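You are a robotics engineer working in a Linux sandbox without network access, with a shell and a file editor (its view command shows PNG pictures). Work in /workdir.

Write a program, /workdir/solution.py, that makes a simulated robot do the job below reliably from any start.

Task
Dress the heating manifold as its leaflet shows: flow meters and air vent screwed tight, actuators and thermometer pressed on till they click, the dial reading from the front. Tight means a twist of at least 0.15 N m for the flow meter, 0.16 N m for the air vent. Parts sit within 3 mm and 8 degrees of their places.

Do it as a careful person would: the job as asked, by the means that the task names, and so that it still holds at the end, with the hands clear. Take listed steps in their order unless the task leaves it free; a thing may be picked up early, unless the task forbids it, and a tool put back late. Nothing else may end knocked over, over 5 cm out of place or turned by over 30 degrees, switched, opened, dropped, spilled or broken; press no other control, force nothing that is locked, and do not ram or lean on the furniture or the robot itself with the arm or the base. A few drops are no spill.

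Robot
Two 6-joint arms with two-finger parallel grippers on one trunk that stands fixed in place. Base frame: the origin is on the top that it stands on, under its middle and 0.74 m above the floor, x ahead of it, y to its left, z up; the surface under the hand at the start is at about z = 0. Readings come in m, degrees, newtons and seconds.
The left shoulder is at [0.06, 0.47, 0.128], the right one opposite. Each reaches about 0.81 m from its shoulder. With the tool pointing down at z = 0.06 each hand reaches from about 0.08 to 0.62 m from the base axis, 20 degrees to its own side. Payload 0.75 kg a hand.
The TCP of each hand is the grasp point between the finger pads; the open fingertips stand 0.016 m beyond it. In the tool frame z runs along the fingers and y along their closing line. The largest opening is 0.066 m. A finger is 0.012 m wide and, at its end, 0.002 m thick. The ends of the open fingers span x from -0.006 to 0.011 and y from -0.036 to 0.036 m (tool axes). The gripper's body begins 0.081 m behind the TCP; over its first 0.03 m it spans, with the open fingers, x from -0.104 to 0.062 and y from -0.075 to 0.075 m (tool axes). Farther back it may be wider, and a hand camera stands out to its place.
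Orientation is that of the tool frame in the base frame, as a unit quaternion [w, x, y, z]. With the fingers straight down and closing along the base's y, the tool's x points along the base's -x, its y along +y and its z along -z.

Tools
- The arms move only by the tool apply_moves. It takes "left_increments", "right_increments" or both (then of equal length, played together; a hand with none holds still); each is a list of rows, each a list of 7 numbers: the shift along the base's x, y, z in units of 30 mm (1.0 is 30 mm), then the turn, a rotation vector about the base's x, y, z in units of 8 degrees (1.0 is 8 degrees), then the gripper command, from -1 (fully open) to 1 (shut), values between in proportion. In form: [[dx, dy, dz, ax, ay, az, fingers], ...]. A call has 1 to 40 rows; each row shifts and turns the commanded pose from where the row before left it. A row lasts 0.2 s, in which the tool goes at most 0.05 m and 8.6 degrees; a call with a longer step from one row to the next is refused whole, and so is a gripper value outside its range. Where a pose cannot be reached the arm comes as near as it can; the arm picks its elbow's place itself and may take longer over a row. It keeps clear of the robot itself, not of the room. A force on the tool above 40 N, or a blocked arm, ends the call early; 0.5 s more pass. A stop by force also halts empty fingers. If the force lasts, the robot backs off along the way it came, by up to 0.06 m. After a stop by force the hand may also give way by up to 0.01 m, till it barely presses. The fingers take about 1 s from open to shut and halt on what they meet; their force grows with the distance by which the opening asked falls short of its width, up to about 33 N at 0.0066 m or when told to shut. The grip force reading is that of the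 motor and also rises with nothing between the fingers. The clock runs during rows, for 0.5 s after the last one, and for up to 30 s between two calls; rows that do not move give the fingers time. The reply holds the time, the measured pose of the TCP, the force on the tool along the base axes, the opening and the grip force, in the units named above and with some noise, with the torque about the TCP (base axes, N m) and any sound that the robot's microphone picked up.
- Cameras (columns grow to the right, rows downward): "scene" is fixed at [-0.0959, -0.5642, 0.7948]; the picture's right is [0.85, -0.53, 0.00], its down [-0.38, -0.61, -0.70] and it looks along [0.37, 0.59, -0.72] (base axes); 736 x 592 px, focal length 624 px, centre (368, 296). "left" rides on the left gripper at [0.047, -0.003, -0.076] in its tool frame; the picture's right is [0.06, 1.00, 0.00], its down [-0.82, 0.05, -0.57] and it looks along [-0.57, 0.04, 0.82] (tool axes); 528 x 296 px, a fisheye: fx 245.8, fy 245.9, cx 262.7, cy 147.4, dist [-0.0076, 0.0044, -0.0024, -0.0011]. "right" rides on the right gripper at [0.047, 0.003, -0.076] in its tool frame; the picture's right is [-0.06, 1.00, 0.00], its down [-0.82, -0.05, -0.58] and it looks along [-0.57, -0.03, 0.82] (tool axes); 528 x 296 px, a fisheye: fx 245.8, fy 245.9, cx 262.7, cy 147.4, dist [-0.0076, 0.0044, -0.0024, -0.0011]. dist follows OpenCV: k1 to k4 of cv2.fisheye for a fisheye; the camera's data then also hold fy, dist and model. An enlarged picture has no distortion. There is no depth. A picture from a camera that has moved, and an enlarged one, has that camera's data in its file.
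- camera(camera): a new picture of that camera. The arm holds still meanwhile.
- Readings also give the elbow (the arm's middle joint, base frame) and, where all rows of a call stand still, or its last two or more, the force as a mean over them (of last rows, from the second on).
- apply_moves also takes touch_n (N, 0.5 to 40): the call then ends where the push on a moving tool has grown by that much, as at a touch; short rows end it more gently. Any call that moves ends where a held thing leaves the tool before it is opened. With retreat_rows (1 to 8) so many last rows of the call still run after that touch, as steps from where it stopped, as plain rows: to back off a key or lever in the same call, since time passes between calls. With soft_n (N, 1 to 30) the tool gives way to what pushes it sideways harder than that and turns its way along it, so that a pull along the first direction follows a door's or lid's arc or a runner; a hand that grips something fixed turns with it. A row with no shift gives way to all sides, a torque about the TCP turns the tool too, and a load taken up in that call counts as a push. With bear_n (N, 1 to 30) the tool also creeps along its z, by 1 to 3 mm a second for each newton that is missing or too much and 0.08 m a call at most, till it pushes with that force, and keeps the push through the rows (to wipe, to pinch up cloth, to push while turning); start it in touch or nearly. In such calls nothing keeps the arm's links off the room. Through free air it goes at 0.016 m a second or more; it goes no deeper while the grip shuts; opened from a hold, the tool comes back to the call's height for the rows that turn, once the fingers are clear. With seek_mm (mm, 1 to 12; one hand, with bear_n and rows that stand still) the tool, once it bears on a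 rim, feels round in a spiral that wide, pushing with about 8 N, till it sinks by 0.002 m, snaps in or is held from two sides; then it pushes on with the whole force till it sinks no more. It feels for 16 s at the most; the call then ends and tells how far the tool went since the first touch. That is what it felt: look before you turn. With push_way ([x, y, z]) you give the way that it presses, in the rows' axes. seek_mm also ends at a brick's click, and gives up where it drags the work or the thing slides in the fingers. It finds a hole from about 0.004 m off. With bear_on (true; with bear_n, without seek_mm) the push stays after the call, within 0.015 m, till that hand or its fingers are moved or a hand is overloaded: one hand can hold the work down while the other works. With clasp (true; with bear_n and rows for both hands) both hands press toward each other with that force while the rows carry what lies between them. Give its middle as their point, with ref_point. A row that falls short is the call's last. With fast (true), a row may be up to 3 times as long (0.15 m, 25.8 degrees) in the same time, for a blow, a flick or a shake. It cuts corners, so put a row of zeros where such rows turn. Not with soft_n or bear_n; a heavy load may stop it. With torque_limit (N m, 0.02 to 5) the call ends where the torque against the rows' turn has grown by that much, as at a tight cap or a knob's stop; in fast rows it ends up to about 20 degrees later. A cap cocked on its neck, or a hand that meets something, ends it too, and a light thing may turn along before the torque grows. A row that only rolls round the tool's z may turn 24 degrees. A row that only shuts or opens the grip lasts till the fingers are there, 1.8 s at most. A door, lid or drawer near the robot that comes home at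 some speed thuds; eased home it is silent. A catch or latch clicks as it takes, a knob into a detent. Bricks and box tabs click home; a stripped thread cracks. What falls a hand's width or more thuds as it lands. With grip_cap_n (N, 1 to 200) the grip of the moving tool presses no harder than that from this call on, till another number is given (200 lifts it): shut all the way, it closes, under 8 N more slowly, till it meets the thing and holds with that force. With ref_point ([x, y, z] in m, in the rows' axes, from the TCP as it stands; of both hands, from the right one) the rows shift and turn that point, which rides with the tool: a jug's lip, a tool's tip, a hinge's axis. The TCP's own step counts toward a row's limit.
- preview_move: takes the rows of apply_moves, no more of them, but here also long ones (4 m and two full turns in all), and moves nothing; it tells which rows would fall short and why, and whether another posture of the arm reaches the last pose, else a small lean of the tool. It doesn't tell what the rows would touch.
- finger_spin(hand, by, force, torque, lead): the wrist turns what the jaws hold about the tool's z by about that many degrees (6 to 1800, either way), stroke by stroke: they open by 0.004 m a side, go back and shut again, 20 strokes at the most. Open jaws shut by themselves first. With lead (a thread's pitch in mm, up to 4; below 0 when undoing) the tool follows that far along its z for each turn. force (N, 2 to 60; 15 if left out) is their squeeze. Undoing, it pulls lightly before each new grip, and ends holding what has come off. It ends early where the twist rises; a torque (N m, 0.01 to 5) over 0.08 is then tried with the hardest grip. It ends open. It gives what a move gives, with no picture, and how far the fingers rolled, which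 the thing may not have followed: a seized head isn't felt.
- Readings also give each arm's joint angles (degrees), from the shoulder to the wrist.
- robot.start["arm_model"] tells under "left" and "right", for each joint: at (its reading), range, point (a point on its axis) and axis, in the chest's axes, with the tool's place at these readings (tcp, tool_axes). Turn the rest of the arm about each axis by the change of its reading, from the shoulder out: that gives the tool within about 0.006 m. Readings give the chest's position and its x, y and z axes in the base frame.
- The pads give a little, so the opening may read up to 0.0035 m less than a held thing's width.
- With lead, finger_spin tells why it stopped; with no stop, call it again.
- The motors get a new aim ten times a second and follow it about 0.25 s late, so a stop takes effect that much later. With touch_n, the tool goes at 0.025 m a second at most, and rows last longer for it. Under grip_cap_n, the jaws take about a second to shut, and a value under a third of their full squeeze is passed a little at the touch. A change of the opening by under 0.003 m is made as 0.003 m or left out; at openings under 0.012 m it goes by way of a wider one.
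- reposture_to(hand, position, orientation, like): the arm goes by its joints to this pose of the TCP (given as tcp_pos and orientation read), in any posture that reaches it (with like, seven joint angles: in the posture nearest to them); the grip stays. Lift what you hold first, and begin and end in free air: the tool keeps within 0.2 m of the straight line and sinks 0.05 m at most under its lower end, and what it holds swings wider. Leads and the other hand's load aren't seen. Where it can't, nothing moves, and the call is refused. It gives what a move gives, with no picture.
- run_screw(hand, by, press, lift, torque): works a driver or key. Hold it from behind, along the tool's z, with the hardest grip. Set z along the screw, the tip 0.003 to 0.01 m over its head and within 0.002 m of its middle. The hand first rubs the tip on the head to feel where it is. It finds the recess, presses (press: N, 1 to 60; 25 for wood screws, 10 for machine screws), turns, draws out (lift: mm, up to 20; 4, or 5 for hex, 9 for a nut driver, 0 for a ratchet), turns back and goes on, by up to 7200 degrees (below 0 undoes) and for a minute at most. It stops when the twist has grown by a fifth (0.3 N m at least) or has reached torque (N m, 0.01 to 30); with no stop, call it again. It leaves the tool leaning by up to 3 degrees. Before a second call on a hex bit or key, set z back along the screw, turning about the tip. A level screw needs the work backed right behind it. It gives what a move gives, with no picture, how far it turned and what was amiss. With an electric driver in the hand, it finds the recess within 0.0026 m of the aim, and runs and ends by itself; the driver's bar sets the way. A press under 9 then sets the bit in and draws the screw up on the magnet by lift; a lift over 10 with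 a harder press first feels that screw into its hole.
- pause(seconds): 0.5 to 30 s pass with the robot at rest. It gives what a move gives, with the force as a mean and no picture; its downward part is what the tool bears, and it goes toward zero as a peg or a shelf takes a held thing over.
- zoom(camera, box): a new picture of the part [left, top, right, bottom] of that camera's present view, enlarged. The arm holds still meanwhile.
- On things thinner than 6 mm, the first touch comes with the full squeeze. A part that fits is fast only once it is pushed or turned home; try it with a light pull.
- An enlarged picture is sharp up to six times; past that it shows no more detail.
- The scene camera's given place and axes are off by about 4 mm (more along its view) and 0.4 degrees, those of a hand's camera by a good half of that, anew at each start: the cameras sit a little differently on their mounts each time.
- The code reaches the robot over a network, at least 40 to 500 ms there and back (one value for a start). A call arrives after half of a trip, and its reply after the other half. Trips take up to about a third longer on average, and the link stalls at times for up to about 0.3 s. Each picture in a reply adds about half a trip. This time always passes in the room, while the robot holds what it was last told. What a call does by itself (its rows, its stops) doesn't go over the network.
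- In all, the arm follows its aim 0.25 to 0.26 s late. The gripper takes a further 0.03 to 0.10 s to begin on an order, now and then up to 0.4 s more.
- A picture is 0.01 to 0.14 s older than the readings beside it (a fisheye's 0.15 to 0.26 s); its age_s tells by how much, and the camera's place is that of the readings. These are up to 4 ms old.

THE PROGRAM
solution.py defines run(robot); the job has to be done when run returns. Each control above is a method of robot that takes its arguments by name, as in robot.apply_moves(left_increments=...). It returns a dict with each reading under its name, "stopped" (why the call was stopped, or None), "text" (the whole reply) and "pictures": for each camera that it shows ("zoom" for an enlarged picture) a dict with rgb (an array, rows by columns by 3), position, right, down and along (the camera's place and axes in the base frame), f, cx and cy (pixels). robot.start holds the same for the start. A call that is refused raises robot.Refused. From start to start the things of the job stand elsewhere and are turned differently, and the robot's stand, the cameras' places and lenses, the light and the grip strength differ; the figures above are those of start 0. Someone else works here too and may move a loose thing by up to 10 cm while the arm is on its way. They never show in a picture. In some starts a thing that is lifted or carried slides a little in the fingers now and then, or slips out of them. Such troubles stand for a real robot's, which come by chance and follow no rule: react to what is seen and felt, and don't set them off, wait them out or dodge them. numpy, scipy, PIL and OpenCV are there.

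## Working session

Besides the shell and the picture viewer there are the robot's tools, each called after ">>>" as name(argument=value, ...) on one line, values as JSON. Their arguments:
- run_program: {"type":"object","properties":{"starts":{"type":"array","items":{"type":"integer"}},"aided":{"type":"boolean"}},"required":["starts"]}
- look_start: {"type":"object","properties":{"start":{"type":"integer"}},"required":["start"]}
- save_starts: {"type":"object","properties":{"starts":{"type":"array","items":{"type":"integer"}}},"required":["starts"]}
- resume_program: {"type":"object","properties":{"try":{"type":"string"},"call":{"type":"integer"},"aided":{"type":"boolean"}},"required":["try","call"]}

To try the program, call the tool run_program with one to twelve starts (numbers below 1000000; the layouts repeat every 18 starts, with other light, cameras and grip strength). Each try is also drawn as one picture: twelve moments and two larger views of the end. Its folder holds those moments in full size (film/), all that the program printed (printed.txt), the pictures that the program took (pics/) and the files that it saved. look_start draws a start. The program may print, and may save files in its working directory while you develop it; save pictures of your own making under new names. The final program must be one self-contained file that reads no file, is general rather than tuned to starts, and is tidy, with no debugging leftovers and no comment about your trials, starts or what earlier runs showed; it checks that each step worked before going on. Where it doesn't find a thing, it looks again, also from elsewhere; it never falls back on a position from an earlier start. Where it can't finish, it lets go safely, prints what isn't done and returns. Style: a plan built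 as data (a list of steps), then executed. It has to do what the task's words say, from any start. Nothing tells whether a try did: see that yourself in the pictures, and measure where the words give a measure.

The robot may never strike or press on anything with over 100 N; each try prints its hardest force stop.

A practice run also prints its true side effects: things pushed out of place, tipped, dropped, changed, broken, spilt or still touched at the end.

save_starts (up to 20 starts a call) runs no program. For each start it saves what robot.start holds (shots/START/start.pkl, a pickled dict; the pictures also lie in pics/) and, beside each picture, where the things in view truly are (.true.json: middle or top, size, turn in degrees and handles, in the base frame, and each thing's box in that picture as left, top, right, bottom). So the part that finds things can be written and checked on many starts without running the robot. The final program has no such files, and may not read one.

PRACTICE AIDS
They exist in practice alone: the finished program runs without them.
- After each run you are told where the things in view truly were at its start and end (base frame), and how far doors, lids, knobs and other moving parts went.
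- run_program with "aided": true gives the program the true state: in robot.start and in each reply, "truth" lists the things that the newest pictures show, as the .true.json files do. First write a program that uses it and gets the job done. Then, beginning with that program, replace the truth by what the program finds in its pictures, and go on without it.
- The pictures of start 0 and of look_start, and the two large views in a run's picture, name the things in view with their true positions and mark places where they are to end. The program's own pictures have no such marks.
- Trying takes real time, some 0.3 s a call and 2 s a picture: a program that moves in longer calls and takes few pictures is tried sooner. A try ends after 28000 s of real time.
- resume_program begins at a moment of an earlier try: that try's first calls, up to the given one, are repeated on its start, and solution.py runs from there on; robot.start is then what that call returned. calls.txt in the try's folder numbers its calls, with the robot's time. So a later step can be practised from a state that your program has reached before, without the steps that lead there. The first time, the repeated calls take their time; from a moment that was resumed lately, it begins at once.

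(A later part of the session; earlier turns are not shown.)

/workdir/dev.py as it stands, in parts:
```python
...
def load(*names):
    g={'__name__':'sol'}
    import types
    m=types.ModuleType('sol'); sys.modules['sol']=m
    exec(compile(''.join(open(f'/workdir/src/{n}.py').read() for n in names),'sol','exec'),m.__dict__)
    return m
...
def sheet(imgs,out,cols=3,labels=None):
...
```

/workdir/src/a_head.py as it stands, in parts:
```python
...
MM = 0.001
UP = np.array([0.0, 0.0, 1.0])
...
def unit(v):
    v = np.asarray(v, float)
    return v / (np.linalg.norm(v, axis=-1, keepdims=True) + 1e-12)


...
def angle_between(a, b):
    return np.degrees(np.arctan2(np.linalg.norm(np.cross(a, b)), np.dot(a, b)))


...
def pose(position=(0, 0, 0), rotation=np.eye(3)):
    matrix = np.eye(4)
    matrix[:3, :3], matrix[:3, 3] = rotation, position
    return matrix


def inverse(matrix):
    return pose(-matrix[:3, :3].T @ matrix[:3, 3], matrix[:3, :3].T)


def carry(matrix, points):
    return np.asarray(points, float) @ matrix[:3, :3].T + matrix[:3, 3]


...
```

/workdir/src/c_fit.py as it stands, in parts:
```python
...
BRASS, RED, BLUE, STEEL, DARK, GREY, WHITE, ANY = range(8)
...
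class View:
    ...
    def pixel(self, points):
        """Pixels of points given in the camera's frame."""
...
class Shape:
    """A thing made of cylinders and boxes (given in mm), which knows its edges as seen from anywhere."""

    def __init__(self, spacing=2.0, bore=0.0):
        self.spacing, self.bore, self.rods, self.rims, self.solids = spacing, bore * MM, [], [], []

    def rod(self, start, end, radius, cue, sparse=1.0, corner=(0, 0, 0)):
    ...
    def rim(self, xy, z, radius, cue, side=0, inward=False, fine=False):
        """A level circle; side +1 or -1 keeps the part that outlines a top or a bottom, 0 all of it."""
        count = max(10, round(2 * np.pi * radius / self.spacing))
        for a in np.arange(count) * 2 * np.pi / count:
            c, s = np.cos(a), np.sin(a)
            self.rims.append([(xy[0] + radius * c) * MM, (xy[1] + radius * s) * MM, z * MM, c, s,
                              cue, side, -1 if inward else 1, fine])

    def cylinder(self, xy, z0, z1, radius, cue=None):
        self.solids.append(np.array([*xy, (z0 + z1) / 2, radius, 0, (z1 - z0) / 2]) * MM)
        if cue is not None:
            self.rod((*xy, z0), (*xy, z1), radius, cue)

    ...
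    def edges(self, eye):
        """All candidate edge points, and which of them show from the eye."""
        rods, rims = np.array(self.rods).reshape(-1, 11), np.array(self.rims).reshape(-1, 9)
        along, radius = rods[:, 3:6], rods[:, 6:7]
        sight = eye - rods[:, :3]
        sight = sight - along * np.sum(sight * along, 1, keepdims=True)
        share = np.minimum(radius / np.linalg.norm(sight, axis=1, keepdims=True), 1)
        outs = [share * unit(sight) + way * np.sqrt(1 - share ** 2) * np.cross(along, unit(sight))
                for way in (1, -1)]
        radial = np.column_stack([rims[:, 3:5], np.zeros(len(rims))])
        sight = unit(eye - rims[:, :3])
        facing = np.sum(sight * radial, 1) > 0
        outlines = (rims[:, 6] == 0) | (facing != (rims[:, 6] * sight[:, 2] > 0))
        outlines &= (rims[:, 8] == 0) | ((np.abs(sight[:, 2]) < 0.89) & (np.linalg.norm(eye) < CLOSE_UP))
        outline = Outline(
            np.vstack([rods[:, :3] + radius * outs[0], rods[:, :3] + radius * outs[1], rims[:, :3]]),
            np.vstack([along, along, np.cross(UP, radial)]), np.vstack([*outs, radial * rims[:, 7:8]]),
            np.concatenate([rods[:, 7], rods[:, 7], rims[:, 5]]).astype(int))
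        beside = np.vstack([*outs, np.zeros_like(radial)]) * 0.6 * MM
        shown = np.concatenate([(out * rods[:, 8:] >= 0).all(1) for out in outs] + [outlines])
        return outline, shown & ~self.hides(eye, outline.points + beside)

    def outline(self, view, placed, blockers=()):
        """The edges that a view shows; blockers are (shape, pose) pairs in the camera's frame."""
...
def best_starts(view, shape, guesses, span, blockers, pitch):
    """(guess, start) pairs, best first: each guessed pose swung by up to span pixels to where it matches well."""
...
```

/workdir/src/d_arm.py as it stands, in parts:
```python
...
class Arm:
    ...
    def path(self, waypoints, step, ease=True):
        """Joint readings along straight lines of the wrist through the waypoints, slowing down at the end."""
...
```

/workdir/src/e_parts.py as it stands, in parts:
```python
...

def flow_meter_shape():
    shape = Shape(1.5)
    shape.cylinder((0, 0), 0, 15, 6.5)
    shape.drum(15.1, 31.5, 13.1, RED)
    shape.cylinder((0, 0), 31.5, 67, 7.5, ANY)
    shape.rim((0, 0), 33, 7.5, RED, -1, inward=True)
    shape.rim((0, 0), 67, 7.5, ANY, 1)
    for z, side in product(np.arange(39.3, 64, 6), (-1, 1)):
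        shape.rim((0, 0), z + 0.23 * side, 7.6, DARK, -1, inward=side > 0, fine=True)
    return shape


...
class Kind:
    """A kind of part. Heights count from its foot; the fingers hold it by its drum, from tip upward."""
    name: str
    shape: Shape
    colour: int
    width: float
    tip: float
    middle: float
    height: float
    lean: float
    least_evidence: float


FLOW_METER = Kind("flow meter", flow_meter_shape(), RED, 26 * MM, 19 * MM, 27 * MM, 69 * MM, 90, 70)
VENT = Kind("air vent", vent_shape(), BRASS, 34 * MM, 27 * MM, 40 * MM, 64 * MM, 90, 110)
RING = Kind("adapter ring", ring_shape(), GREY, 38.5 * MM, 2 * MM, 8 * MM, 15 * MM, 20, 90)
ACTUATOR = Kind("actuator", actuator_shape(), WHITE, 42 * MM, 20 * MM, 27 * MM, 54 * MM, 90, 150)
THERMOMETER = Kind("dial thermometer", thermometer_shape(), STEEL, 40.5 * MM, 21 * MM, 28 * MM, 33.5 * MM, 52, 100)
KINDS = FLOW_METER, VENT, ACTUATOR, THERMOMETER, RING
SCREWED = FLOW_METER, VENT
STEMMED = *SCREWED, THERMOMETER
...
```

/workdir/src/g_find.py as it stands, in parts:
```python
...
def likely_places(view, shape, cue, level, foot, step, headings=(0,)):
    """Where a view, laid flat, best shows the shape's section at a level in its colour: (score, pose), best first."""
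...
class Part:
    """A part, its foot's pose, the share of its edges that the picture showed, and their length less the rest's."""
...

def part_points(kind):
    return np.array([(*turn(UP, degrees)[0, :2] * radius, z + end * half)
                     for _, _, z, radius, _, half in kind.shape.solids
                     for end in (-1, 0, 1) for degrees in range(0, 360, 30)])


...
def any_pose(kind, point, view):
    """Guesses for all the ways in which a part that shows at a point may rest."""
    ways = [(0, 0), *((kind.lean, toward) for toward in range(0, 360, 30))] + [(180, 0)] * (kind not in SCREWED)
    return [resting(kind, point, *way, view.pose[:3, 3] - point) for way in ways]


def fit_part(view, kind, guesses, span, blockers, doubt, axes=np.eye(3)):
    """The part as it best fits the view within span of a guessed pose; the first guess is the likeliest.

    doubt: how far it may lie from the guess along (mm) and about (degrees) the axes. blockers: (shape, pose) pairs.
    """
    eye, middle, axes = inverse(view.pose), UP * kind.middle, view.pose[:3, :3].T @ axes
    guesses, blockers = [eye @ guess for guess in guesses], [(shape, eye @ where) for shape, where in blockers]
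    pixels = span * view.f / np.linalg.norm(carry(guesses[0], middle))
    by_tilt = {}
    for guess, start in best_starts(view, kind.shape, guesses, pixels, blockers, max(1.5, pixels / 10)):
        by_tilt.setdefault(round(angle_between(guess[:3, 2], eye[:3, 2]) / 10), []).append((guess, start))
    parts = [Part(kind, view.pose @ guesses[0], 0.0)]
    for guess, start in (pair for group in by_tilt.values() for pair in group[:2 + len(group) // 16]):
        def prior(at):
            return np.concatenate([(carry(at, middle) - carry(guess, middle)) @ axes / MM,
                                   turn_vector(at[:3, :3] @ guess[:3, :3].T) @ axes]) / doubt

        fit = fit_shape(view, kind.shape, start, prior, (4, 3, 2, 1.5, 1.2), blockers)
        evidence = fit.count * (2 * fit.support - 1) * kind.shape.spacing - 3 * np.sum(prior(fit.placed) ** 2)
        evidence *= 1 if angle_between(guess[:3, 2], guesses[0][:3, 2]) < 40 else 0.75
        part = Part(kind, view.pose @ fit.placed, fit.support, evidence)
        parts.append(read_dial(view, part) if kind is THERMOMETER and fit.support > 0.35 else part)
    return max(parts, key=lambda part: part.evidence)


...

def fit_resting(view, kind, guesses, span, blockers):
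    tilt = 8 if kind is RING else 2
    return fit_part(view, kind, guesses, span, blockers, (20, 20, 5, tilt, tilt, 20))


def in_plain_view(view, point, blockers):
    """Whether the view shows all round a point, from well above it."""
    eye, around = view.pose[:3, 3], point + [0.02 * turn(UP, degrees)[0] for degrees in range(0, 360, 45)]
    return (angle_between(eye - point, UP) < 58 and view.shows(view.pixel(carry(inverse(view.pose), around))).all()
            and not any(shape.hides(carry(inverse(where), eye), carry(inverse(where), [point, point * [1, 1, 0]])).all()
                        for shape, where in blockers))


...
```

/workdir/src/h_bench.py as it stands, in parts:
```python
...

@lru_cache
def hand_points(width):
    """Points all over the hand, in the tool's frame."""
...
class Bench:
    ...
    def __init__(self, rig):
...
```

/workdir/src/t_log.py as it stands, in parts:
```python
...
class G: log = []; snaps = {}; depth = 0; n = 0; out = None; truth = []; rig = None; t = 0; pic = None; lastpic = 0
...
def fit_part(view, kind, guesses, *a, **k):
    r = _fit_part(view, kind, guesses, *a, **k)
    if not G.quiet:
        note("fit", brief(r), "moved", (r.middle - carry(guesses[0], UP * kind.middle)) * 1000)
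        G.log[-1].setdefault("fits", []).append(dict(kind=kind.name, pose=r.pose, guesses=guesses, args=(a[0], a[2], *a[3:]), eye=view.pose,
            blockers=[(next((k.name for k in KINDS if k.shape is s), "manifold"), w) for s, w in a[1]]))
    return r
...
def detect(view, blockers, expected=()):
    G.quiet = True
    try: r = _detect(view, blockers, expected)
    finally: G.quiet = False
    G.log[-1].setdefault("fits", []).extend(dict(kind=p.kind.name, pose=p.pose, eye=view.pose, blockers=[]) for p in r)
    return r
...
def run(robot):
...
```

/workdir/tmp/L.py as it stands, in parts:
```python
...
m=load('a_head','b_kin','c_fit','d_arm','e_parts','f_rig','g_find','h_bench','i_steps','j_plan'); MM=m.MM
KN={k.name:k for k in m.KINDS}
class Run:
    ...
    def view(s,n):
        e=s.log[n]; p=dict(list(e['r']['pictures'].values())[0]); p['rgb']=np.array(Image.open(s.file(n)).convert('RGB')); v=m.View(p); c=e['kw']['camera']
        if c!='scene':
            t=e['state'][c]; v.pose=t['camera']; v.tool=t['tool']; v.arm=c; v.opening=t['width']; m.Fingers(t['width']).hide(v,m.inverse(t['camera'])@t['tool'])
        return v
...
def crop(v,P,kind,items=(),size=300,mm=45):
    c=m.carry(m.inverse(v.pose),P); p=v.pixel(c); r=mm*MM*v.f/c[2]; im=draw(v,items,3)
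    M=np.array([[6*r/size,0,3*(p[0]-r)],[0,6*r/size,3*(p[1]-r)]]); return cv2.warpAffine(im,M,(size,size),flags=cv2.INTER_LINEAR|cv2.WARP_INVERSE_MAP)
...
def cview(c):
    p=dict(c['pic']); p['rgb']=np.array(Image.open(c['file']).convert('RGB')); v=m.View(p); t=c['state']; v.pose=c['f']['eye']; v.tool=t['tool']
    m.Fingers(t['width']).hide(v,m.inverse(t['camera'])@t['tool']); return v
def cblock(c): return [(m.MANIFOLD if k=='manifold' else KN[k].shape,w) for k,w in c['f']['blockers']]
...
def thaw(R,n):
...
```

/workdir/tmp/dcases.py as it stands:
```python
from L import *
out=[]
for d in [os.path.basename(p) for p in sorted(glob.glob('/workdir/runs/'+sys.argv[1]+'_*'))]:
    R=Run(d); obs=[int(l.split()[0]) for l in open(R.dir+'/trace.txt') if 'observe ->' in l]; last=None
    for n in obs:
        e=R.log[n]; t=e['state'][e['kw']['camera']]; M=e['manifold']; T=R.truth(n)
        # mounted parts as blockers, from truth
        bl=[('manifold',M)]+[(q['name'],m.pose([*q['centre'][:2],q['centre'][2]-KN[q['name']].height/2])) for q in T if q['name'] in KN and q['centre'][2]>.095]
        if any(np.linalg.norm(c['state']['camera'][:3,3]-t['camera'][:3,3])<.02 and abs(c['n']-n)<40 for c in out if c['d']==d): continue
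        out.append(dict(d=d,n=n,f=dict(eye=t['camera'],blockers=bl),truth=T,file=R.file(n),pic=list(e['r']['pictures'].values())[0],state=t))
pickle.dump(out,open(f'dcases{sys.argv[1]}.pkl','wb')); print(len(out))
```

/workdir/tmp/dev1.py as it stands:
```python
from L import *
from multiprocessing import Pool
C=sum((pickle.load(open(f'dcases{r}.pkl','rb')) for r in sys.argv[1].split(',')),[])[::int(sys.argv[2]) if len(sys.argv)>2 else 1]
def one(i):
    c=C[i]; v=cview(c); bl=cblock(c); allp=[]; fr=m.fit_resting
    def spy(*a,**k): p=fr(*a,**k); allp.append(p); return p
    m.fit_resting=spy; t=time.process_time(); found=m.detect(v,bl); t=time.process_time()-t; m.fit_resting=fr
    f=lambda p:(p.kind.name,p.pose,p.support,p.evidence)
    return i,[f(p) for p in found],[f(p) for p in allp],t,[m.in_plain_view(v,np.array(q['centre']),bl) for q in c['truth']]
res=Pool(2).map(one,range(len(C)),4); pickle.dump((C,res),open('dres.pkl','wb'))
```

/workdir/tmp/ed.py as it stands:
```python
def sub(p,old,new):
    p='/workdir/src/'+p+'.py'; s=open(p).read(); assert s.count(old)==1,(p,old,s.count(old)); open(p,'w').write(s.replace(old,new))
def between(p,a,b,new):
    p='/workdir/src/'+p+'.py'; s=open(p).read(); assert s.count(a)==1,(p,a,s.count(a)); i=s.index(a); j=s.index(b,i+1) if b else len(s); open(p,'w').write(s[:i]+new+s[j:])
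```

View /workdir/tmp/o.png

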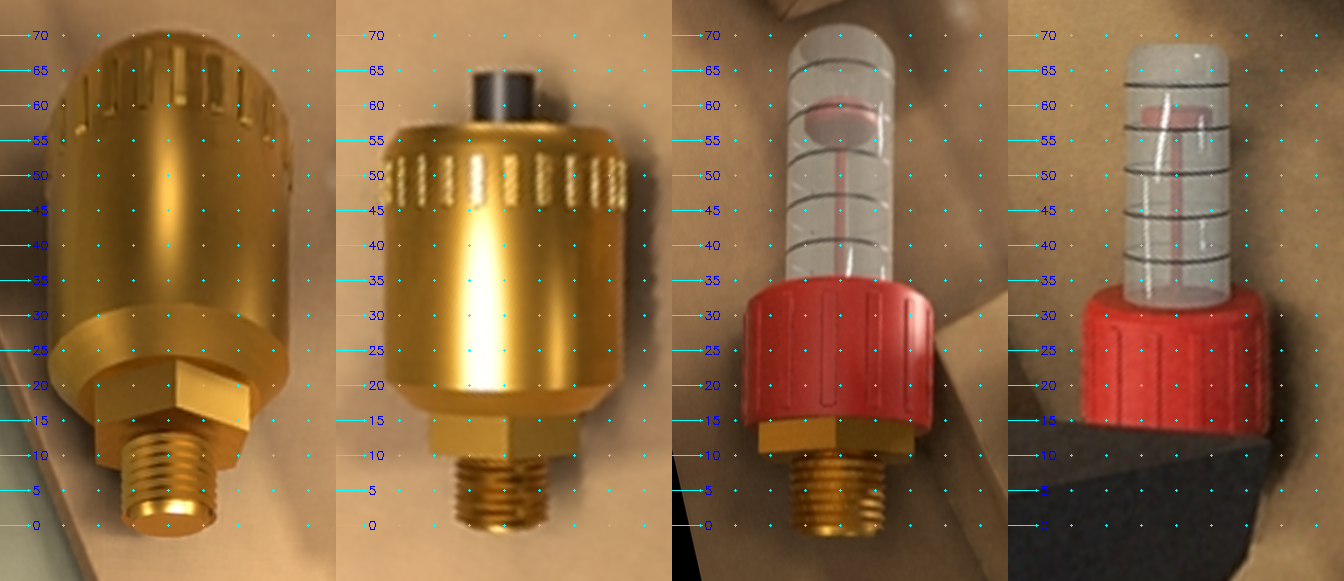

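```bash
cd /workdir/tmp; export OMP_NUM_THREADS=1; mkdir -p ../keep/src_031; cp ../src/*.py ../keep/src_031/; cat > d4.py <<'E'
from L import *
from multiprocessing import Pool
import collections
C=pickle.load(open('drop.pkl','rb')); S=[]
for c in C:
    if not(45<c['u'][0]<485 and 40<c['u'][1]<400) or c['state']['width']<0.04 or c['true']['centre'][2]>.045: continue
    k=(c['run'],c['kind'],tuple(np.round(np.array(c['true']['centre'])*50)))
    same=[s for s in S if s['k']==k]
    if any(np.linalg.norm(s['state']['camera'][:3,3]-c['state']['camera'][:3,3])<.05 for s in same) or len(same)>4: continue
    c['k']=k; v=cview(c)
    if m.in_plain_view(v,np.array(c['true']['centre']),[(m.MANIFOLD,c['M'])]): S.append(c)
pickle.dump(S,open('drop2.pkl','wb')); print(len(S),collections.Counter((c['kind'],c['true']['tilt']//15*15) for c in S))
E
python3 d4.py; cat > d5.py <<'E'
from L import *
from multiprocessing import Pool
import collections
S=[c for c in pickle.load(open('drop2.pkl','rb')) if len(sys.argv)<2 or sys.argv[1] in c['kind']]
def one(c):
    v=cview(c); K=KN[c['kind']]; bl=[(m.MANIFOLD,c['M'])]; t=c['true']; t0=time.process_time()
    pl=[(s,p[:3,3]+m.UP*K.middle) for s,p in m.likely_places(v,K.shape,K.colour,K.middle,m.BOARD_TOP,2*MM)]
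    pl=[(s,p) for s,p in pl if m.in_plain_view(v,p,bl)]
    near=[(i,s,p) for i,(s,p) in enumerate(pl) if np.linalg.norm((p-t['centre'])[:2])<.035]
    if not near: return None
    i,s,p=near[0]; r=m.fit_resting(v,K,m.any_pose(K,p,v),17*MM,bl)
    return i,s,(p-t['centre'])*1000,r.pose,r.support,r.evidence,time.process_time()-t0
res=Pool(2).map(one,S); ims=[];lab=[]; G=collections.defaultdict(list)
for c,r in zip(S,res):
    t=c['true']; K=KN[c['kind']]; key=c['kind'][:4]+str(t['tilt']//15*15); tag=f"{c['run'][-2:]}:{c['n']}"
    if r is None: G[key].append(tag+' nopatch'); continue
    e=(m.carry(r[3],m.UP*K.height/2)-t['centre'])*1000; dt=m.angle_between(r[3][:3,2],m.UP)-t['tilt']
    ok=np.linalg.norm(e)<15 and abs(dt)<12 and r[5]>K.least_evidence and r[0]<8 and r[1]>.22
    G[key].append((r[5],dt,e[2]) if ok else f"{tag} p{r[0]}/{r[1]:.2f}/{np.hypot(*r[2][:2]):.0f} ev{r[5]:.0f} dt{dt:.0f} e{np.linalg.norm(e):.0f}")
    if not ok: v=cview(c); ims.append(crop(v,t['centre'],None,[(K.shape,m.inverse(v.pose)@r[3])],220,60)); lab.append(tag)
for k,v in sorted(G.items()):
    ok=np.array([x for x in v if not isinstance(x,str)]).reshape(-1,3)
    print(k,len(ok),'/',len(v),*(('ev',np.percentile(ok[:,0],[0,50]).round(),'dtilt',ok[:,1].mean().round(1),ok[:,1].std().round(1),'dz',ok[:,2].mean().round(1),ok[:,2].std().round(1)) if len(ok) else ()),'|','; '.join([x for x in v if isinstance(x,str)][:8]))
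print('cpu',np.mean([r[-1] for r in res if r]))
if ims: sheet(ims[:18],'o.png',6,lab)
E
python3 d5.py
```

```text
95 Counter({('flow meter', 90): 35, ('air vent', 120): 21, ('air vent', 90): 21, ('flow meter', 105): 9, ('dial thermometer', 180): 5, ('flow meter', 120): 2, ('dial thermometer', 45): 2})
air 120 0 / 21 | 54:123 p0/0.80/7 ev4 dt-33 e8; 54:126 p0/0.69/5 ev5 dt-33 e14; 54:129 p0/0.74/8 ev13 dt-34 e14; 54:146 p0/0.72/12 ev43 dt-33 e11; 54:174 p0/0.64/23 ev82 dt-34 e10; 55:132 p0/0.80/6 ev0 dt-127 e13; 55:135 p0/0.69/12 ev14 dt-33 e14; 55:138 p0/0.80/7 ev6 dt-38 e14
air 90 4 / 21 ev [110. 116.] dtilt -1.3 2.4 dz -3.4 3.3 | 56:253 p0/0.75/21 ev96 dt-5 e7; 56:262 p0/0.69/9 ev46 dt-7 e17; 56:265 p0/0.72/11 ev33 dt-7 e17; 56:279 p0/0.60/13 ev61 dt-6 e6; 58:136 p0/0.60/17 ev76 dt0 e4; 58:151 p0/0.58/1 ev42 dt1 e3; 58:180 p0/0.61/5 ev96 dt-1 e6; 58:222 p0/0.69/7 ev62 dt1 e4
dial180 1 / 5 ev [104. 104.] dtilt -1.2 0.0 dz -10.4 0.0 | 65:213 p0/1.27/4 ev46 dt-0 e12; 65:219 p2/1.41/4 ev26 dt-0 e13; 65:225 p0/1.02/9 ev74 dt-1 e3; 65:245 p0/1.03/7 ev42 dt-0 e4
dial45 2 / 2 ev [235. 246.] dtilt 0.3 0.1 dz 0.6 0.4 | 
flow105 0 / 9 | 55:57 p2/0.67/4 ev0 dt-118 e19; 55:79 p0/0.76/6 ev0 dt-118 e19; 55:132 p0/0.50/1 ev20 dt-26 e14; 55:141 p0/0.75/6 ev32 dt-27 e17; 55:158 p0/0.86/8 ev0 dt-117 e19; 60:59 p0/0.94/9 ev0 dt-116 e21; 60:127 p0/0.92/8 ev61 dt-27 e20; 60:153 p0/0.86/9 ev0 dt-116 e20
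flow120 0 / 2 | 69:57 p0/0.86/9 ev1 dt-31 e20; 69:219 p0/0.48/8 ev11 dt-30 e13
flow90 23 / 35 ev [ 76. 108.] dtilt -0.5 0.8 dz 0.5 1.4 | 54:106 p0/0.74/7 ev0 dt-90 e28; 54:126 p0/0.73/12 ev45 dt-1 e4; 57:162 p0/0.86/17 ev63 dt0 e6; 59:59 p0/0.78/12 ev61 dt1 e3; 59:82 nopatch; 59:102 p0/0.80/11 ev15 dt-1 e3; 59:105 p0/0.43/12 ev0 dt-90 e29; 63:59 p0/0.84/9 ev52 dt-1 e5
cpu 0.378861402755319
```

```bash
cd /workdir/tmp; export OMP_NUM_THREADS=1; cat > e5.py <<'E'
from ed import *
sub('c_fit','''    def __init__(self, spacing=2.0, bore=0.0):
        self.spacing, self.bore, self.rods, self.rims, self.solids = spacing, bore * MM, [], [], []
''','''    def __init__(self, spacing=2.0, bore=0.0, stem=-np.inf):
        """Below the height stem, which a holder may hide, edges count only in a view from the side or from below."""
        self.spacing, self.bore, self.stem = spacing, bore * MM, stem * MM
        self.rods, self.rims, self.solids = [], [], []
''')
sub('c_fit','''        return outline, shown & ~self.hides''','''        shown &= (outline.points[:, 2] > self.stem) | (unit(eye)[2] < 0.55)
        return outline, shown & ~self.hides''')
sub('e_parts','''def flow_meter_shape():
    shape = Shape(1.5)
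    shape.cylinder((0, 0), 0, 15, 6.5)
''','''def threaded_shape(nut):
    """A brass thread with a hexagon above it, up to the height nut."""
    shape = Shape(1.5, stem=nut)
    shape.cylinder((0, 0), 0, 10, 6.4, BRASS)
    shape.rim((0, 0), 0.6, 6.2, BRASS, -1)
    shape.cylinder((0, 0), 10, nut, 10.6, BRASS)
    return shape


def flow_meter_shape():
    shape = threaded_shape(15)
''')
sub('e_parts','''    shape = Shape(1.5)
    shape.cylinder((0, 0), 0, 21, 6.5)
''','''    shape = threaded_shape(17)
    shape.cylinder((0, 0), 17, 21, 13)
''')
sub('e_parts','''    shape = Shape(1.5)
    shape.cylinder((0, 0), 0, 20, 4)
''','''    shape = Shape(1.5, stem=19.9)
    shape.cylinder((0, 0), 0, 20, 4, ANY)
    shape.rim((0, 0), 0.3, 3.8, ANY)
''')
sub('e_parts','''    """A kind of part. Heights count from its foot; the fingers hold it by its drum, from tip upward."""''',
'''    """A kind of part. Heights count from its foot; the fingers hold it from tip upward; it may lie at these tilts."""''')
sub('e_parts','    lean: float\n','    tilts: tuple\n')
sub('e_parts','69 * MM, 90, 70','69 * MM, (90, 117), 70')
sub('e_parts','64 * MM, 90, 110','64 * MM, (92, 124), 110')
sub('e_parts','15 * MM, 20, 90','15 * MM, (20, 180), 90')
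sub('e_parts','54 * MM, 90, 150','54 * MM, (90, 180), 150')
sub('e_parts','33.5 * MM, 52, 100','33.5 * MM, (52, 180), 100')
sub('g_find','''    ways = [(0, 0), *((kind.lean, toward) for toward in range(0, 360, 30))] + [(180, 0)] * (kind not in SCREWED)
''','''    ways = [(tilt, toward) for tilt in (0, *kind.tilts) for toward in range(0, 360, 30 if tilt % 180 else 360)]
''')
between('g_find','    by_tilt = {}\n','        def prior(at)','''    starts = best_starts(view, kind.shape, guesses, pixels, blockers, max(1.5, pixels / 10))
    parts = [Part(kind, view.pose @ guesses[0], 0.0)]
    for guess, start in starts[:2 + len(starts) // 16]:
''')
sub('g_find','''        evidence *= 1 if angle_between(guess[:3, 2], guesses[0][:3, 2]) < 40 else 0.75
''','')
sub('g_find','within span of a guessed pose; the first guess is the likeliest.','within span of a guessed pose.')
between('g_find','def fit_resting','def in_plain_view','''def fit_resting(view, kind, guesses, span, blockers):
    """The best fit for any way of resting; the first guess is the likeliest, and a fallen stem may rest on anything."""
    parts = []
    for tilt, group in groupby(guesses, key=lambda guess: round(angle_between(guess[:3, 2], UP), 3)):
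        height, slant = (8, 12) if kind in STEMMED and tilt > 20 else (5, 8 if kind is RING else 2)
        part = fit_part(view, kind, list(group), span, blockers, (20, 20, height, slant, slant, 20))
        part.evidence *= 1 if angle_between(part.pose[:3, 2], guesses[0][:3, 2]) < 40 else 0.75
        parts.append(part)
    return max(parts, key=lambda part: part.evidence)


''')
E
python3 e5.py; python3 d5.py
```

```text
air 120 5 / 21 ev [110. 115.] dtilt 6.0 3.3 dz -0.6 2.4 | 54:123 p0/0.80/7 ev90 dt1 e2; 54:126 p0/0.69/5 ev97 dt4 e3; 54:129 p0/0.74/8 ev107 dt-10 e11; 55:132 p0/0.80/6 ev71 dt-7 e5; 55:135 p0/0.69/12 ev86 dt7 e2; 55:138 p0/0.80/7 ev95 dt-9 e10; 59:118 p0/0.76/2 ev87 dt0 e7; 59:127 p0/0.78/9 ev101 dt4 e6
air 90 5 / 21 ev [118. 137.] dtilt 1.2 4.4 dz -2.6 4.6 | 56:253 p0/0.75/21 ev109 dt-5 e6; 56:262 p0/0.69/9 ev97 dt1 e11; 56:265 p0/0.72/11 ev97 dt2 e9; 56:279 p0/0.60/13 ev83 dt-3 e6; 58:136 p0/0.60/17 ev79 dt4 e4; 58:151 p0/0.58/1 ev75 dt2 e3; 58:180 p0/0.61/5 ev105 dt-1 e6; 58:222 p0/0.69/7 ev91 dt5 e5
dial180 2 / 5 ev [105. 121.] dtilt -3.4 1.1 dz -7.4 5.1 | 65:213 p0/1.27/4 ev89 dt-2 e13; 65:219 p2/1.41/4 ev60 dt-3 e17; 65:245 p0/1.03/7 ev46 dt-4 e8
dial45 2 / 2 ev [204. 213.] dtilt 0.3 0.1 dz 0.6 0.4 | 
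flow105 8 / 9 ev [ 83. 105.] dtilt 4.8 3.2 dz -0.7 1.0 | 55:132 p0/0.50/1 ev66 dt-0 e4
flow120 2 / 2 ev [ 73. 100.] dtilt 2.7 2.0 dz -2.7 0.3 | 
flow90 27 / 35 ev [ 74. 114.] dtilt -0.5 2.9 dz 1.0 1.9 | 54:56 p0/0.94/7 ev59 dt9 e1; 54:106 p0/0.74/7 ev0 dt-90 e28; 54:126 p0/0.73/12 ev69 dt3 e3; 59:82 nopatch; 59:102 p0/0.80/11 ev24 dt-3 e3; 59:105 p0/0.43/12 ev38 dt-2 e3; 63:62 p0/0.73/14 ev40 dt2 e5; 64:107 p0/0.84/11 ev58 dt-2 e4
cpu 0.6073255922553192
```

View /workdir/tmp/o.png

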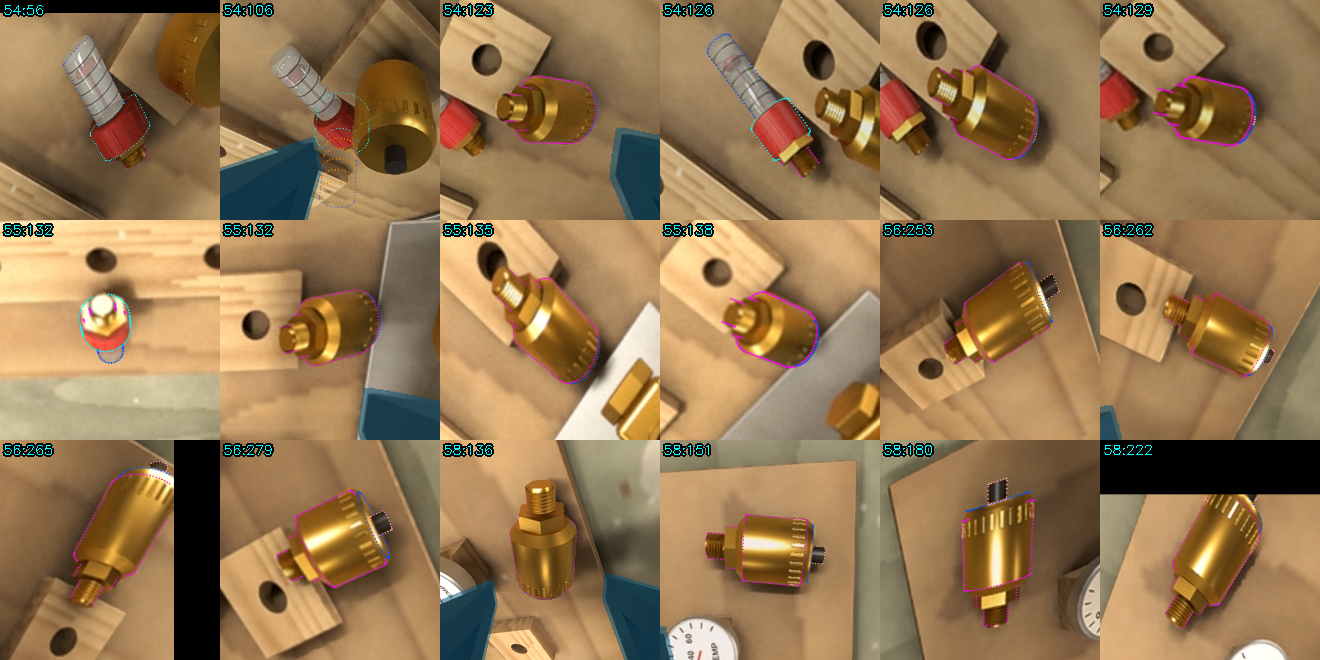

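```bash
cd /workdir/tmp; export OMP_NUM_THREADS=1; cat > e6.py <<'E'
from ed import *
sub('e_parts','''    shape.cylinder((0, 0), 17, 21, 13)
''','''    shape.cylinder((0, 0), 17, 21, 13)
    shape.rim((0, 0), 21, 16.9, ANY, 1)
''')
sub('e_parts','64 * MM, (92, 124), 110','64 * MM, (92, 124), 70')
sub('e_parts','69 * MM, (90, 117), 70','69 * MM, (90, 117), 65')
E
python3 e6.py; python3 d5.py; python3 dcases.py 029; ls dcases*.pkl
```

```text
air 120 17 / 21 ev [ 91. 125.] dtilt 0.1 1.2 dz -2.6 1.1 | 59:147 p0/0.81/19 ev44 dt-2 e6; 60:124 p0/0.73/7 ev71 dt14 e5; 60:127 p0/0.73/17 ev49 dt-1 e4; 64:132 p0/0.80/8 ev37 dt-12 e6
air 90 20 / 21 ev [ 72. 105.] dtilt -0.7 1.6 dz -2.7 2.6 | 56:265 p0/0.72/11 ev68 dt23 e11
dial180 2 / 5 ev [105. 121.] dtilt -3.4 1.1 dz -7.4 5.1 | 65:213 p0/1.27/4 ev89 dt-2 e13; 65:219 p2/1.41/4 ev60 dt-3 e17; 65:245 p0/1.03/7 ev46 dt-4 e8
dial45 2 / 2 ev [204. 213.] dtilt 0.3 0.1 dz 0.6 0.4 | 
flow105 9 / 9 ev [ 66. 104.] dtilt 4.2 3.4 dz -0.9 1.1 | 
flow120 2 / 2 ev [ 73. 100.] dtilt 2.7 2.0 dz -2.7 0.3 | 
flow90 28 / 35 ev [ 69. 112.] dtilt -0.4 2.9 dz 0.9 1.9 | 54:56 p0/0.94/7 ev59 dt9 e1; 54:106 p0/0.74/7 ev0 dt-90 e28; 59:82 nopatch; 59:102 p0/0.80/11 ev24 dt-3 e3; 59:105 p0/0.43/12 ev38 dt-2 e3; 63:62 p0/0.73/14 ev40 dt2 e5; 64:107 p0/0.84/11 ev58 dt-2 e4
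cpu 0.6265957159361704
227
dcases027.pkl
dcases029.pkl
```

```bash
cd /workdir/tmp; export OMP_NUM_THREADS=1; time python3 dev1.py 029,027 2; python3 dev2.py fp
```

```text
Still running in the background as job /tmp/bash_jobs.1000/f24bcebd2deb (pid 9536).
```

```bash
cat /tmp/bash_jobs.1000/f24bcebd2deb/stdout /tmp/bash_jobs.1000/f24bcebd2deb/stderr; top -bn1 | head -12
```

```text
top - 22:42:43 up 11:37,  0 users,  load average: 3.08, 3.00, 3.67
Tasks: 84 total, 3 running, 81 sleep, 0 d-sleep, 0 stopped, 0 zombie
%Cpu(s):100.0 us,  0.0 sy,  0.0 ni,  0.0 id,  0.0 wa,  0.0 hi,  0.0 si,  0.0 st 
MiB Mem :   3984.7 total,   3190.5 free,    546.3 used,    486.2 buff/cache     
MiB Swap:      0.0 total,      0.0 free,      0.0 used.   3438.4 avail Mem 

  PID USER      PR  NI    VIRT    RES    SHR S  %CPU  %MEM     TIME+ COMMAND
 9539 agent     20   0  486984 111036  23628 R 100.7   2.7  22:28.32 python3.13
 9540 agent     20   0  487044 111096  23628 R  95.9   2.7  22:27.14 python3.13
    1 root      10 -10   66044  14332  10132 S   0.0   0.4   3:03.16 process_a+
    2 root      20   0       0      0      0 S   0.0   0.0   0:00.00 kthreadd
    3 root      20   0       0      0      0 S   0.0   0.0   0:00.00 pool_work+
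```

```bash
cd /workdir/tmp; export OMP_NUM_THREADS=1; cat > d6.py <<'E'
from L import *
import cProfile,pstats
C=pickle.load(open('dcases029.pkl','rb')); print(len(C),len(pickle.load(open('dcases027.pkl','rb'))))
c=C[4]; v=cview(c); bl=cblock(c); t=time.process_time()
cProfile.run('r=m.detect(v,bl)','/tmp/p.out'); print(time.process_time()-t); pstats.Stats('/tmp/p.out').sort_stats('cumtime').print_stats(14)
E
timeout 200 python3 d6.py | cut -c1-150
```

```text
227 432
8.994194019
Sat Dec 26 22:43:04 2026    /tmp/p.out

         3106489 function calls in 11.983 seconds

   Ordered by: cumulative time
   List reduced from 259 to 14 due to restriction <14>

   ncalls  tottime  percall  cumtime  percall filename:lineno(function)
        1    0.000    0.000   11.985   11.985 {built-in method builtins.exec}
        1    0.000    0.000   11.985   11.985 <string>:1(<module>)
        1    0.011    0.011   11.985   11.985 sol:1074(detect)
       23    0.002    0.000    9.559    0.416 sol:1055(fit_resting)
       69    0.007    0.000    9.513    0.138 sol:1011(fit_part)
      164    0.173    0.001    5.853    0.036 sol:364(fit_shape)
     1114    0.040    0.000    4.249    0.004 sol:300(outline)
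       72    0.025    0.000    3.317    0.046 sol:404(best_starts)
     2290    1.079    0.000    2.932    0.001 sol:242(hides)
   162666    2.104    0.000    2.104    0.000 {method 'reduce' of 'numpy.ufunc' objects}
       70    0.003    0.000    1.905    0.027 sol:1005(any_pose)
      980    0.021    0.000    1.902    0.002 sol:998(resting)
      980    0.290    0.000    1.816    0.002 sol:992(part_points)
    99680    0.884    0.000    1.791    0.000 sol:22(turn)
```

```bash
cat /tmp/bash_jobs.1000/f24bcebd2deb/stdout /tmp/bash_jobs.1000/f24bcebd2deb/stderr
```

```text
 meter lie 6 ev [ 96. 104. 131.] miss 0 
 meter up 129 ev [ 66. 129. 163.] miss 2 43:36=62 3:26-
ometer lie 7 ev [143. 145. 179.] miss 4 53:224- 16:234~ 16:279- 16:586-
ometer up 41 ev [106. 190. 283.] miss 21 36:29~ 36:205~ 38:206- 39:29~ 42:26~ 42:515~ 47:404~ 49:190~ 53:29~ 0:26~ 0:314~ 10:558~ 16:128- 17:71-
r ring lie 15 ev [100. 127. 174.] miss 0 
r ring up 141 ev [ 93. 125. 208.] miss 9 51:39=89 51:39=86 52:351- 1:271- 13:42- 13:282=89 16:247=53 16:286=31 16:439-
r vent lie 2 ev [90. 92. 99.] miss 1 0:301=67
r vent up 73 ev [126. 193. 241.] miss 2 52:43- 16:23=0
tuator lie 136 ev [157. 238. 275.] miss 9 39:36- 39:300- 46:42- 49:23- 16:228- 16:228=111 16:279=75 4:23- 6:23-
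tuator up 115 ev [194. 316. 389.] miss 21 36:23- 38:23- 46:29- 46:315- 51:26- 51:46- 52:36- 0:256- 0:308- 1:23- 1:271- 10:26- 10:311- 16:36-
FP ometer 21 36:29=277/23 36:205=208/21 39:29=279/22 42:26=182/24 42:515=255/26 46:36=104/40 47:404=277/24 49:190=215/23 53:29=273/27 0:26=325/38 0:26=103/40 0:314=280/30 10:558=268/27 17:71=106/163 3:26=168/23 6:553=275/21
FP r ring 8 36:452=133/39 39:463=94/43 46:29=104/8 0:364=132/38 10:516=92/43 5:36=92/42 7:510=91/15 8:335=109/16
time 8.249519178390914 330

real	23m17.675s
user	45m22.591s
sys	0m10.442s
```

View /workdir/tmp/o.png

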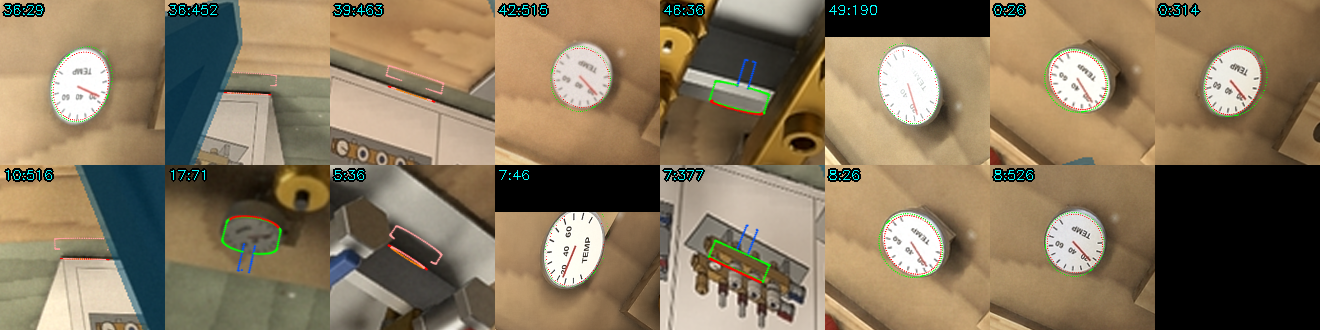

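```bash
cd /workdir/tmp; export OMP_NUM_THREADS=1; cat > e7.py <<'E'
from ed import *
sub('g_find','(8, 12) if kind in STEMMED and tilt > 20','(8, 12) if kind in SCREWED and tilt > 20')
sub('g_find','and a fallen stem may rest on anything','and a fallen thread may rest on anything')
sub('g_find','def part_points(kind):','@lru_cache\ndef part_points(kind):')
E
python3 e7.py; grep -l "left the\|leaves\|slipped\|no longer" ../runs/0{26,27,28,29}*/trace.txt; grep -h -B3 -A1 "!!.*\(left the\|slipped\|no longer\|lost\)" ../runs/0{26,27,28,29}*/trace.txt | cut -c1-190 | head -60
```

```text
../runs/027_start10/trace.txt
../runs/027_start4/trace.txt
../runs/027_start5/trace.txt
../runs/027_start7/trace.txt
../runs/028_start20/trace.txt
../runs/028_start30/trace.txt
../runs/029_start36/trace.txt
 422    968     fit <actuator [390.4  86.3  35.5] tilt 2 sup 0.76 ev 243 err [ 3.4 -0.7 -0.5] truetilt 0> moved [ 0.2  0.  -2.7]
 426    976     shut_on -> 40.5 [389.5  85.7  47.5]/154
 427    978   put 
 428    980     !! stopped in row 5 (left hand): the held thing left the tool
 429    981     SETBACK in go the left arm was stopped: stopped in row 5 (left hand): the held thing left the tool; the commanded pose is now the measured one
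--
 457   1015     fit <actuator [390.4 407.8  32. ] tilt 91 sup 0.89 ev 361 err [-1.6  1.8  2. ] truetilt 91> moved [ 1.8  0.5 -3.5]
 460   1022     shut_on -> 40.3 [392.7 412.2  41.2]/137
 461   1024   put 
 462   1026     !! heard: thud | stopped in row 6 (left hand): the held thing left the tool
 463   1027     SETBACK in go the left arm was stopped: stopped in row 6 (left hand): the held thing left the tool; the commanded pose is now the measured one
--
 151    380   take (right, <flow meter [ 387.2 -338.9   41.5] tilt 0 sup 0.90 ev 156 err [-3.8 -1.9  0. ] truetilt 0>, [ 0.  0. 35.]/180)
 154    391     fit <flow meter [ 387.5 -338.1   38.7] tilt 1 sup 0.88 ev 142 err [-3.6 -1.1 -2.8] truetilt 0> moved [ 0.3  0.8 -2.8]
 157    398     shut_on -> 24.5 [ 387.  -338.7   46.5]/179
 158    400     !! stopped in row 5 (right hand): the held thing left the tool
 159    401     SETBACK in take the right arm was stopped: stopped in row 5 (right hand): the held thing left the tool; the commanded pose is now the measured one
--
 569   1347     fit <actuator [382.6 277.8  36.7] tilt 1 sup 0.89 ev 361 err [-2.4  2.8  0.7] truetilt 0> moved [-0.3 -0.3 -1.7]
 577   1359     shut_on -> 40.7 [382.6 277.7  49.3]/163
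 578   1361   put 
 579   1363     !! stopped in row 6 (left hand): the held thing left the tool
 580   1364     SETBACK in go the left arm was stopped: stopped in row 6 (left hand): the held thing left the tool; the commanded pose is now the measured one
--
 478   1081     fit <actuator [379.9 198.   35.5] tilt 0 sup 0.87 ev 355 err [-5.1 -2.  -0.5] truetilt 0> moved [-0.3  0.1  0.2]
 481   1086     shut_on -> 40.9 [380.6 196.7  45.1]/172
 482   1088   put 
 483   1091     !! stopped in row 5 (left hand): the held thing left the tool
 484   1091     SETBACK in go the left arm was stopped: stopped in row 5 (left hand): the held thing left the tool; the commanded pose is now the measured one
--
 411   1046   take (left, <actuator [385.1 372.5  28.3] tilt 92 sup 0.83 ev 349 err [ 3.1  0.5 -1.7] truetilt 91>, [-5.1  0.  37. ]/132)
 414   1058     fit <actuator [385.5 370.4  27.9] tilt 91 sup 0.93 ev 404 err [ 3.5 -1.6 -2.1] truetilt 91> moved [ 0.4 -2.1 -0.4]
 417   1064     shut_on -> 40.3 [389.4 361.   33.1]/137
 418   1066     !! stopped in row 7 (left hand): the held thing left the tool
 419   1067     SETBACK in take the left arm was stopped: stopped in row 7 (left hand): the held thing left the tool; the commanded pose is now the measured one
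--
 419   1164     fit <actuator [390.4 391.8  28.6] tilt 90 sup 0.93 ev 408 err [ 1.4  0.8 -1.4] truetilt 90> moved [-0.3 -0.2 -1.7]
 422   1171     shut_on -> 40.9 [390.8 400.5  38.5]/136
 423   1173   put 
 424   1175     !! stopped in row 4 (left hand): the held thing left the tool
 425   1176     SETBACK in go the left arm was stopped: stopped in row 4 (left hand): the held thing left the tool; the commanded pose is now the measured one
```

```bash
cd /workdir/tmp; export OMP_NUM_THREADS=1; cat > d7.py <<'E'
from L import *
ims=[];lab=[]
for d in sorted(glob.glob('/workdir/runs/031_start*'))[:8]:
    d=os.path.basename(d); R=Run(d); f=thaw(R,10**6); H=f.bench.holders; B=f.bench.board
    vent=[w for k,w in H if k is m.VENT]
    if not vent: continue
    c=vent[0][:3,3]; best=None
    for n,e in R.log.items():
        if not e['r']['pictures'] or e['kw'].get('camera')=='scene' or n<130: continue
        t=e['state'][e['kw']['camera']]; q=m.carry(m.inverse(t['camera']),c); p=list(e['r']['pictures'].values())[0]; u=p['f']*q[:2]/q[2]+[p['cx'],p['cy']]
        s=np.linalg.norm(u-[264,200])+3*m.angle_between(t['camera'][:3,3]-c,m.UP)
        if t['width']>.06 and q[2]>.2 and(best is None or s<best[0]): best=(s,n)
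    v=R.view(best[1]); S=1.4; xs=np.arange(-115,115,1/S); G=np.stack(np.broadcast_arrays(xs[None,:],-xs[:,None],0),-1)*MM
    P=G@B[:3,:3].T+[*c[:2],.024]; px=v.pixel(m.carry(m.inverse(v.pose),P)).astype(np.float32); im=cv2.remap(v.rgb,px,None,cv2.INTER_LINEAR)
    for k,w in H:
        l=(w[:3,3]-c)@B[:3,:3]/MM; a=(l[0]+115)*S,(115-l[1])*S; cv2.rectangle(im,(int(a[0]-22*S),int(a[1]-22*S)),(int(a[0]+22*S),int(a[1]+22*S)),(0,255,255),1)
    ims.append(im); lab.append(d[-2:]+' %d'%best[1])
sheet(ims,'o.png',4,lab)
E
python3 d7.py
```

```text
(no output)
```

View /workdir/tmp/o.png

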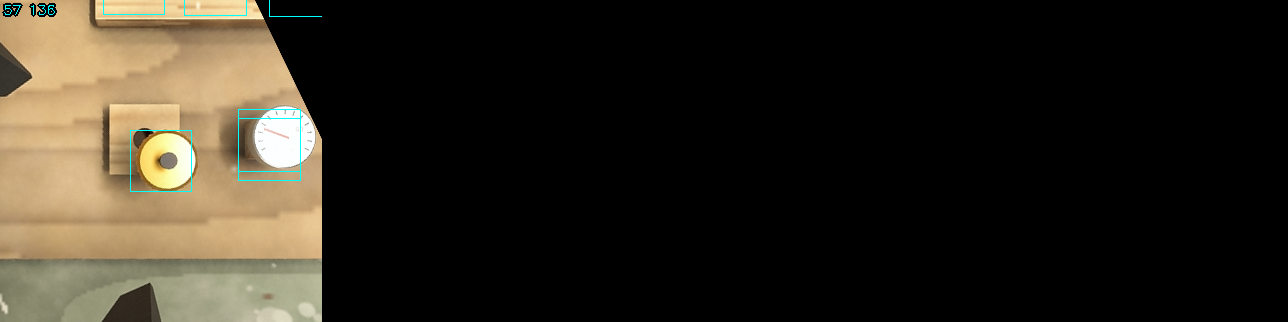

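```bash
cd /workdir/tmp; export OMP_NUM_THREADS=1; cat > d7.py <<'E'
from L import *
ims=[];lab=[]
for d in sorted(glob.glob('/workdir/runs/029_start*'))[:8]:
    d=os.path.basename(d); R=Run(d); f=thaw(R,10**6); H=f.bench.holders; B=f.bench.board
    c=np.mean([w[:3,3] for k,w in H],0); best=None; n0=[int(l.split()[0]) for l in open(R.dir+'/trace.txt') if '===== set in the thermo' in l][0]
    for n,e in R.log.items():
        if not e['r']['pictures'] or e['kw'].get('camera')=='scene': continue
        t=e['state'][e['kw']['camera']]; q=m.carry(m.inverse(t['camera']),c); p=list(e['r']['pictures'].values())[0]; u=p['f']*q[:2]/q[2]+[p['cx'],p['cy']]
        s=np.linalg.norm(u-[264,200])+3*m.angle_between(t['camera'][:3,3]-c,m.UP)-500*q[2]-100*(n>n0)
        if t['width']>.06 and q[2]>.18 and(best is None or s<best[0]): best=(s,n)
    v=R.view(best[1]); S=1.2; xs=np.arange(-130,130,1/S); G=np.stack(np.broadcast_arrays(xs[None,:],-xs[:,None],0),-1)*MM
    P=G@B[:3,:3].T+[*c[:2],.024]; px=v.pixel(m.carry(m.inverse(v.pose),P)).astype(np.float32); im=cv2.remap(v.rgb,px,None,cv2.INTER_LINEAR)
    for k,w in H:
        l=(w[:3,3]-c)@B[:3,:3]/MM; a=(l[0]+130)*S,(130-l[1])*S; cv2.rectangle(im,(int(a[0]-25*S),int(a[1]-25*S)),(int(a[0]+25*S),int(a[1]+25*S)),(0,255,255),1)
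    print(d,[(k.name[:4],round(w[2,3]*1000)) for k,w in H])
    ims.append(im); lab.append(d[-2:]+' %d'%best[1])
sheet(ims,'o.png',4,lab)
E
python3 d7.py
```

```text
029_start36 [('dial', 13), ('air ', 13), ('flow', 13), ('flow', 14), ('flow', 14)]
029_start38 [('dial', 12), ('air ', 12), ('flow', 14), ('flow', 14), ('flow', 15)]
029_start39 [('dial', 15), ('air ', 14), ('flow', 15), ('flow', 15), ('flow', 14)]
029_start42 [('dial', 12), ('air ', 13), ('flow', 13), ('flow', 14), ('flow', 14)]
029_start43 [('air ', 13), ('flow', 14), ('flow', 14), ('flow', 15)]
029_start46 [('dial', 13), ('air ', 13), ('flow', 13), ('flow', 14), ('flow', 14)]
029_start47 [('dial', 13), ('air ', 14), ('flow', 14), ('flow', 14), ('flow', 14)]
029_start48 [('dial', 15), ('air ', 15), ('flow', 15), ('flow', 17), ('flow', 18)]
```

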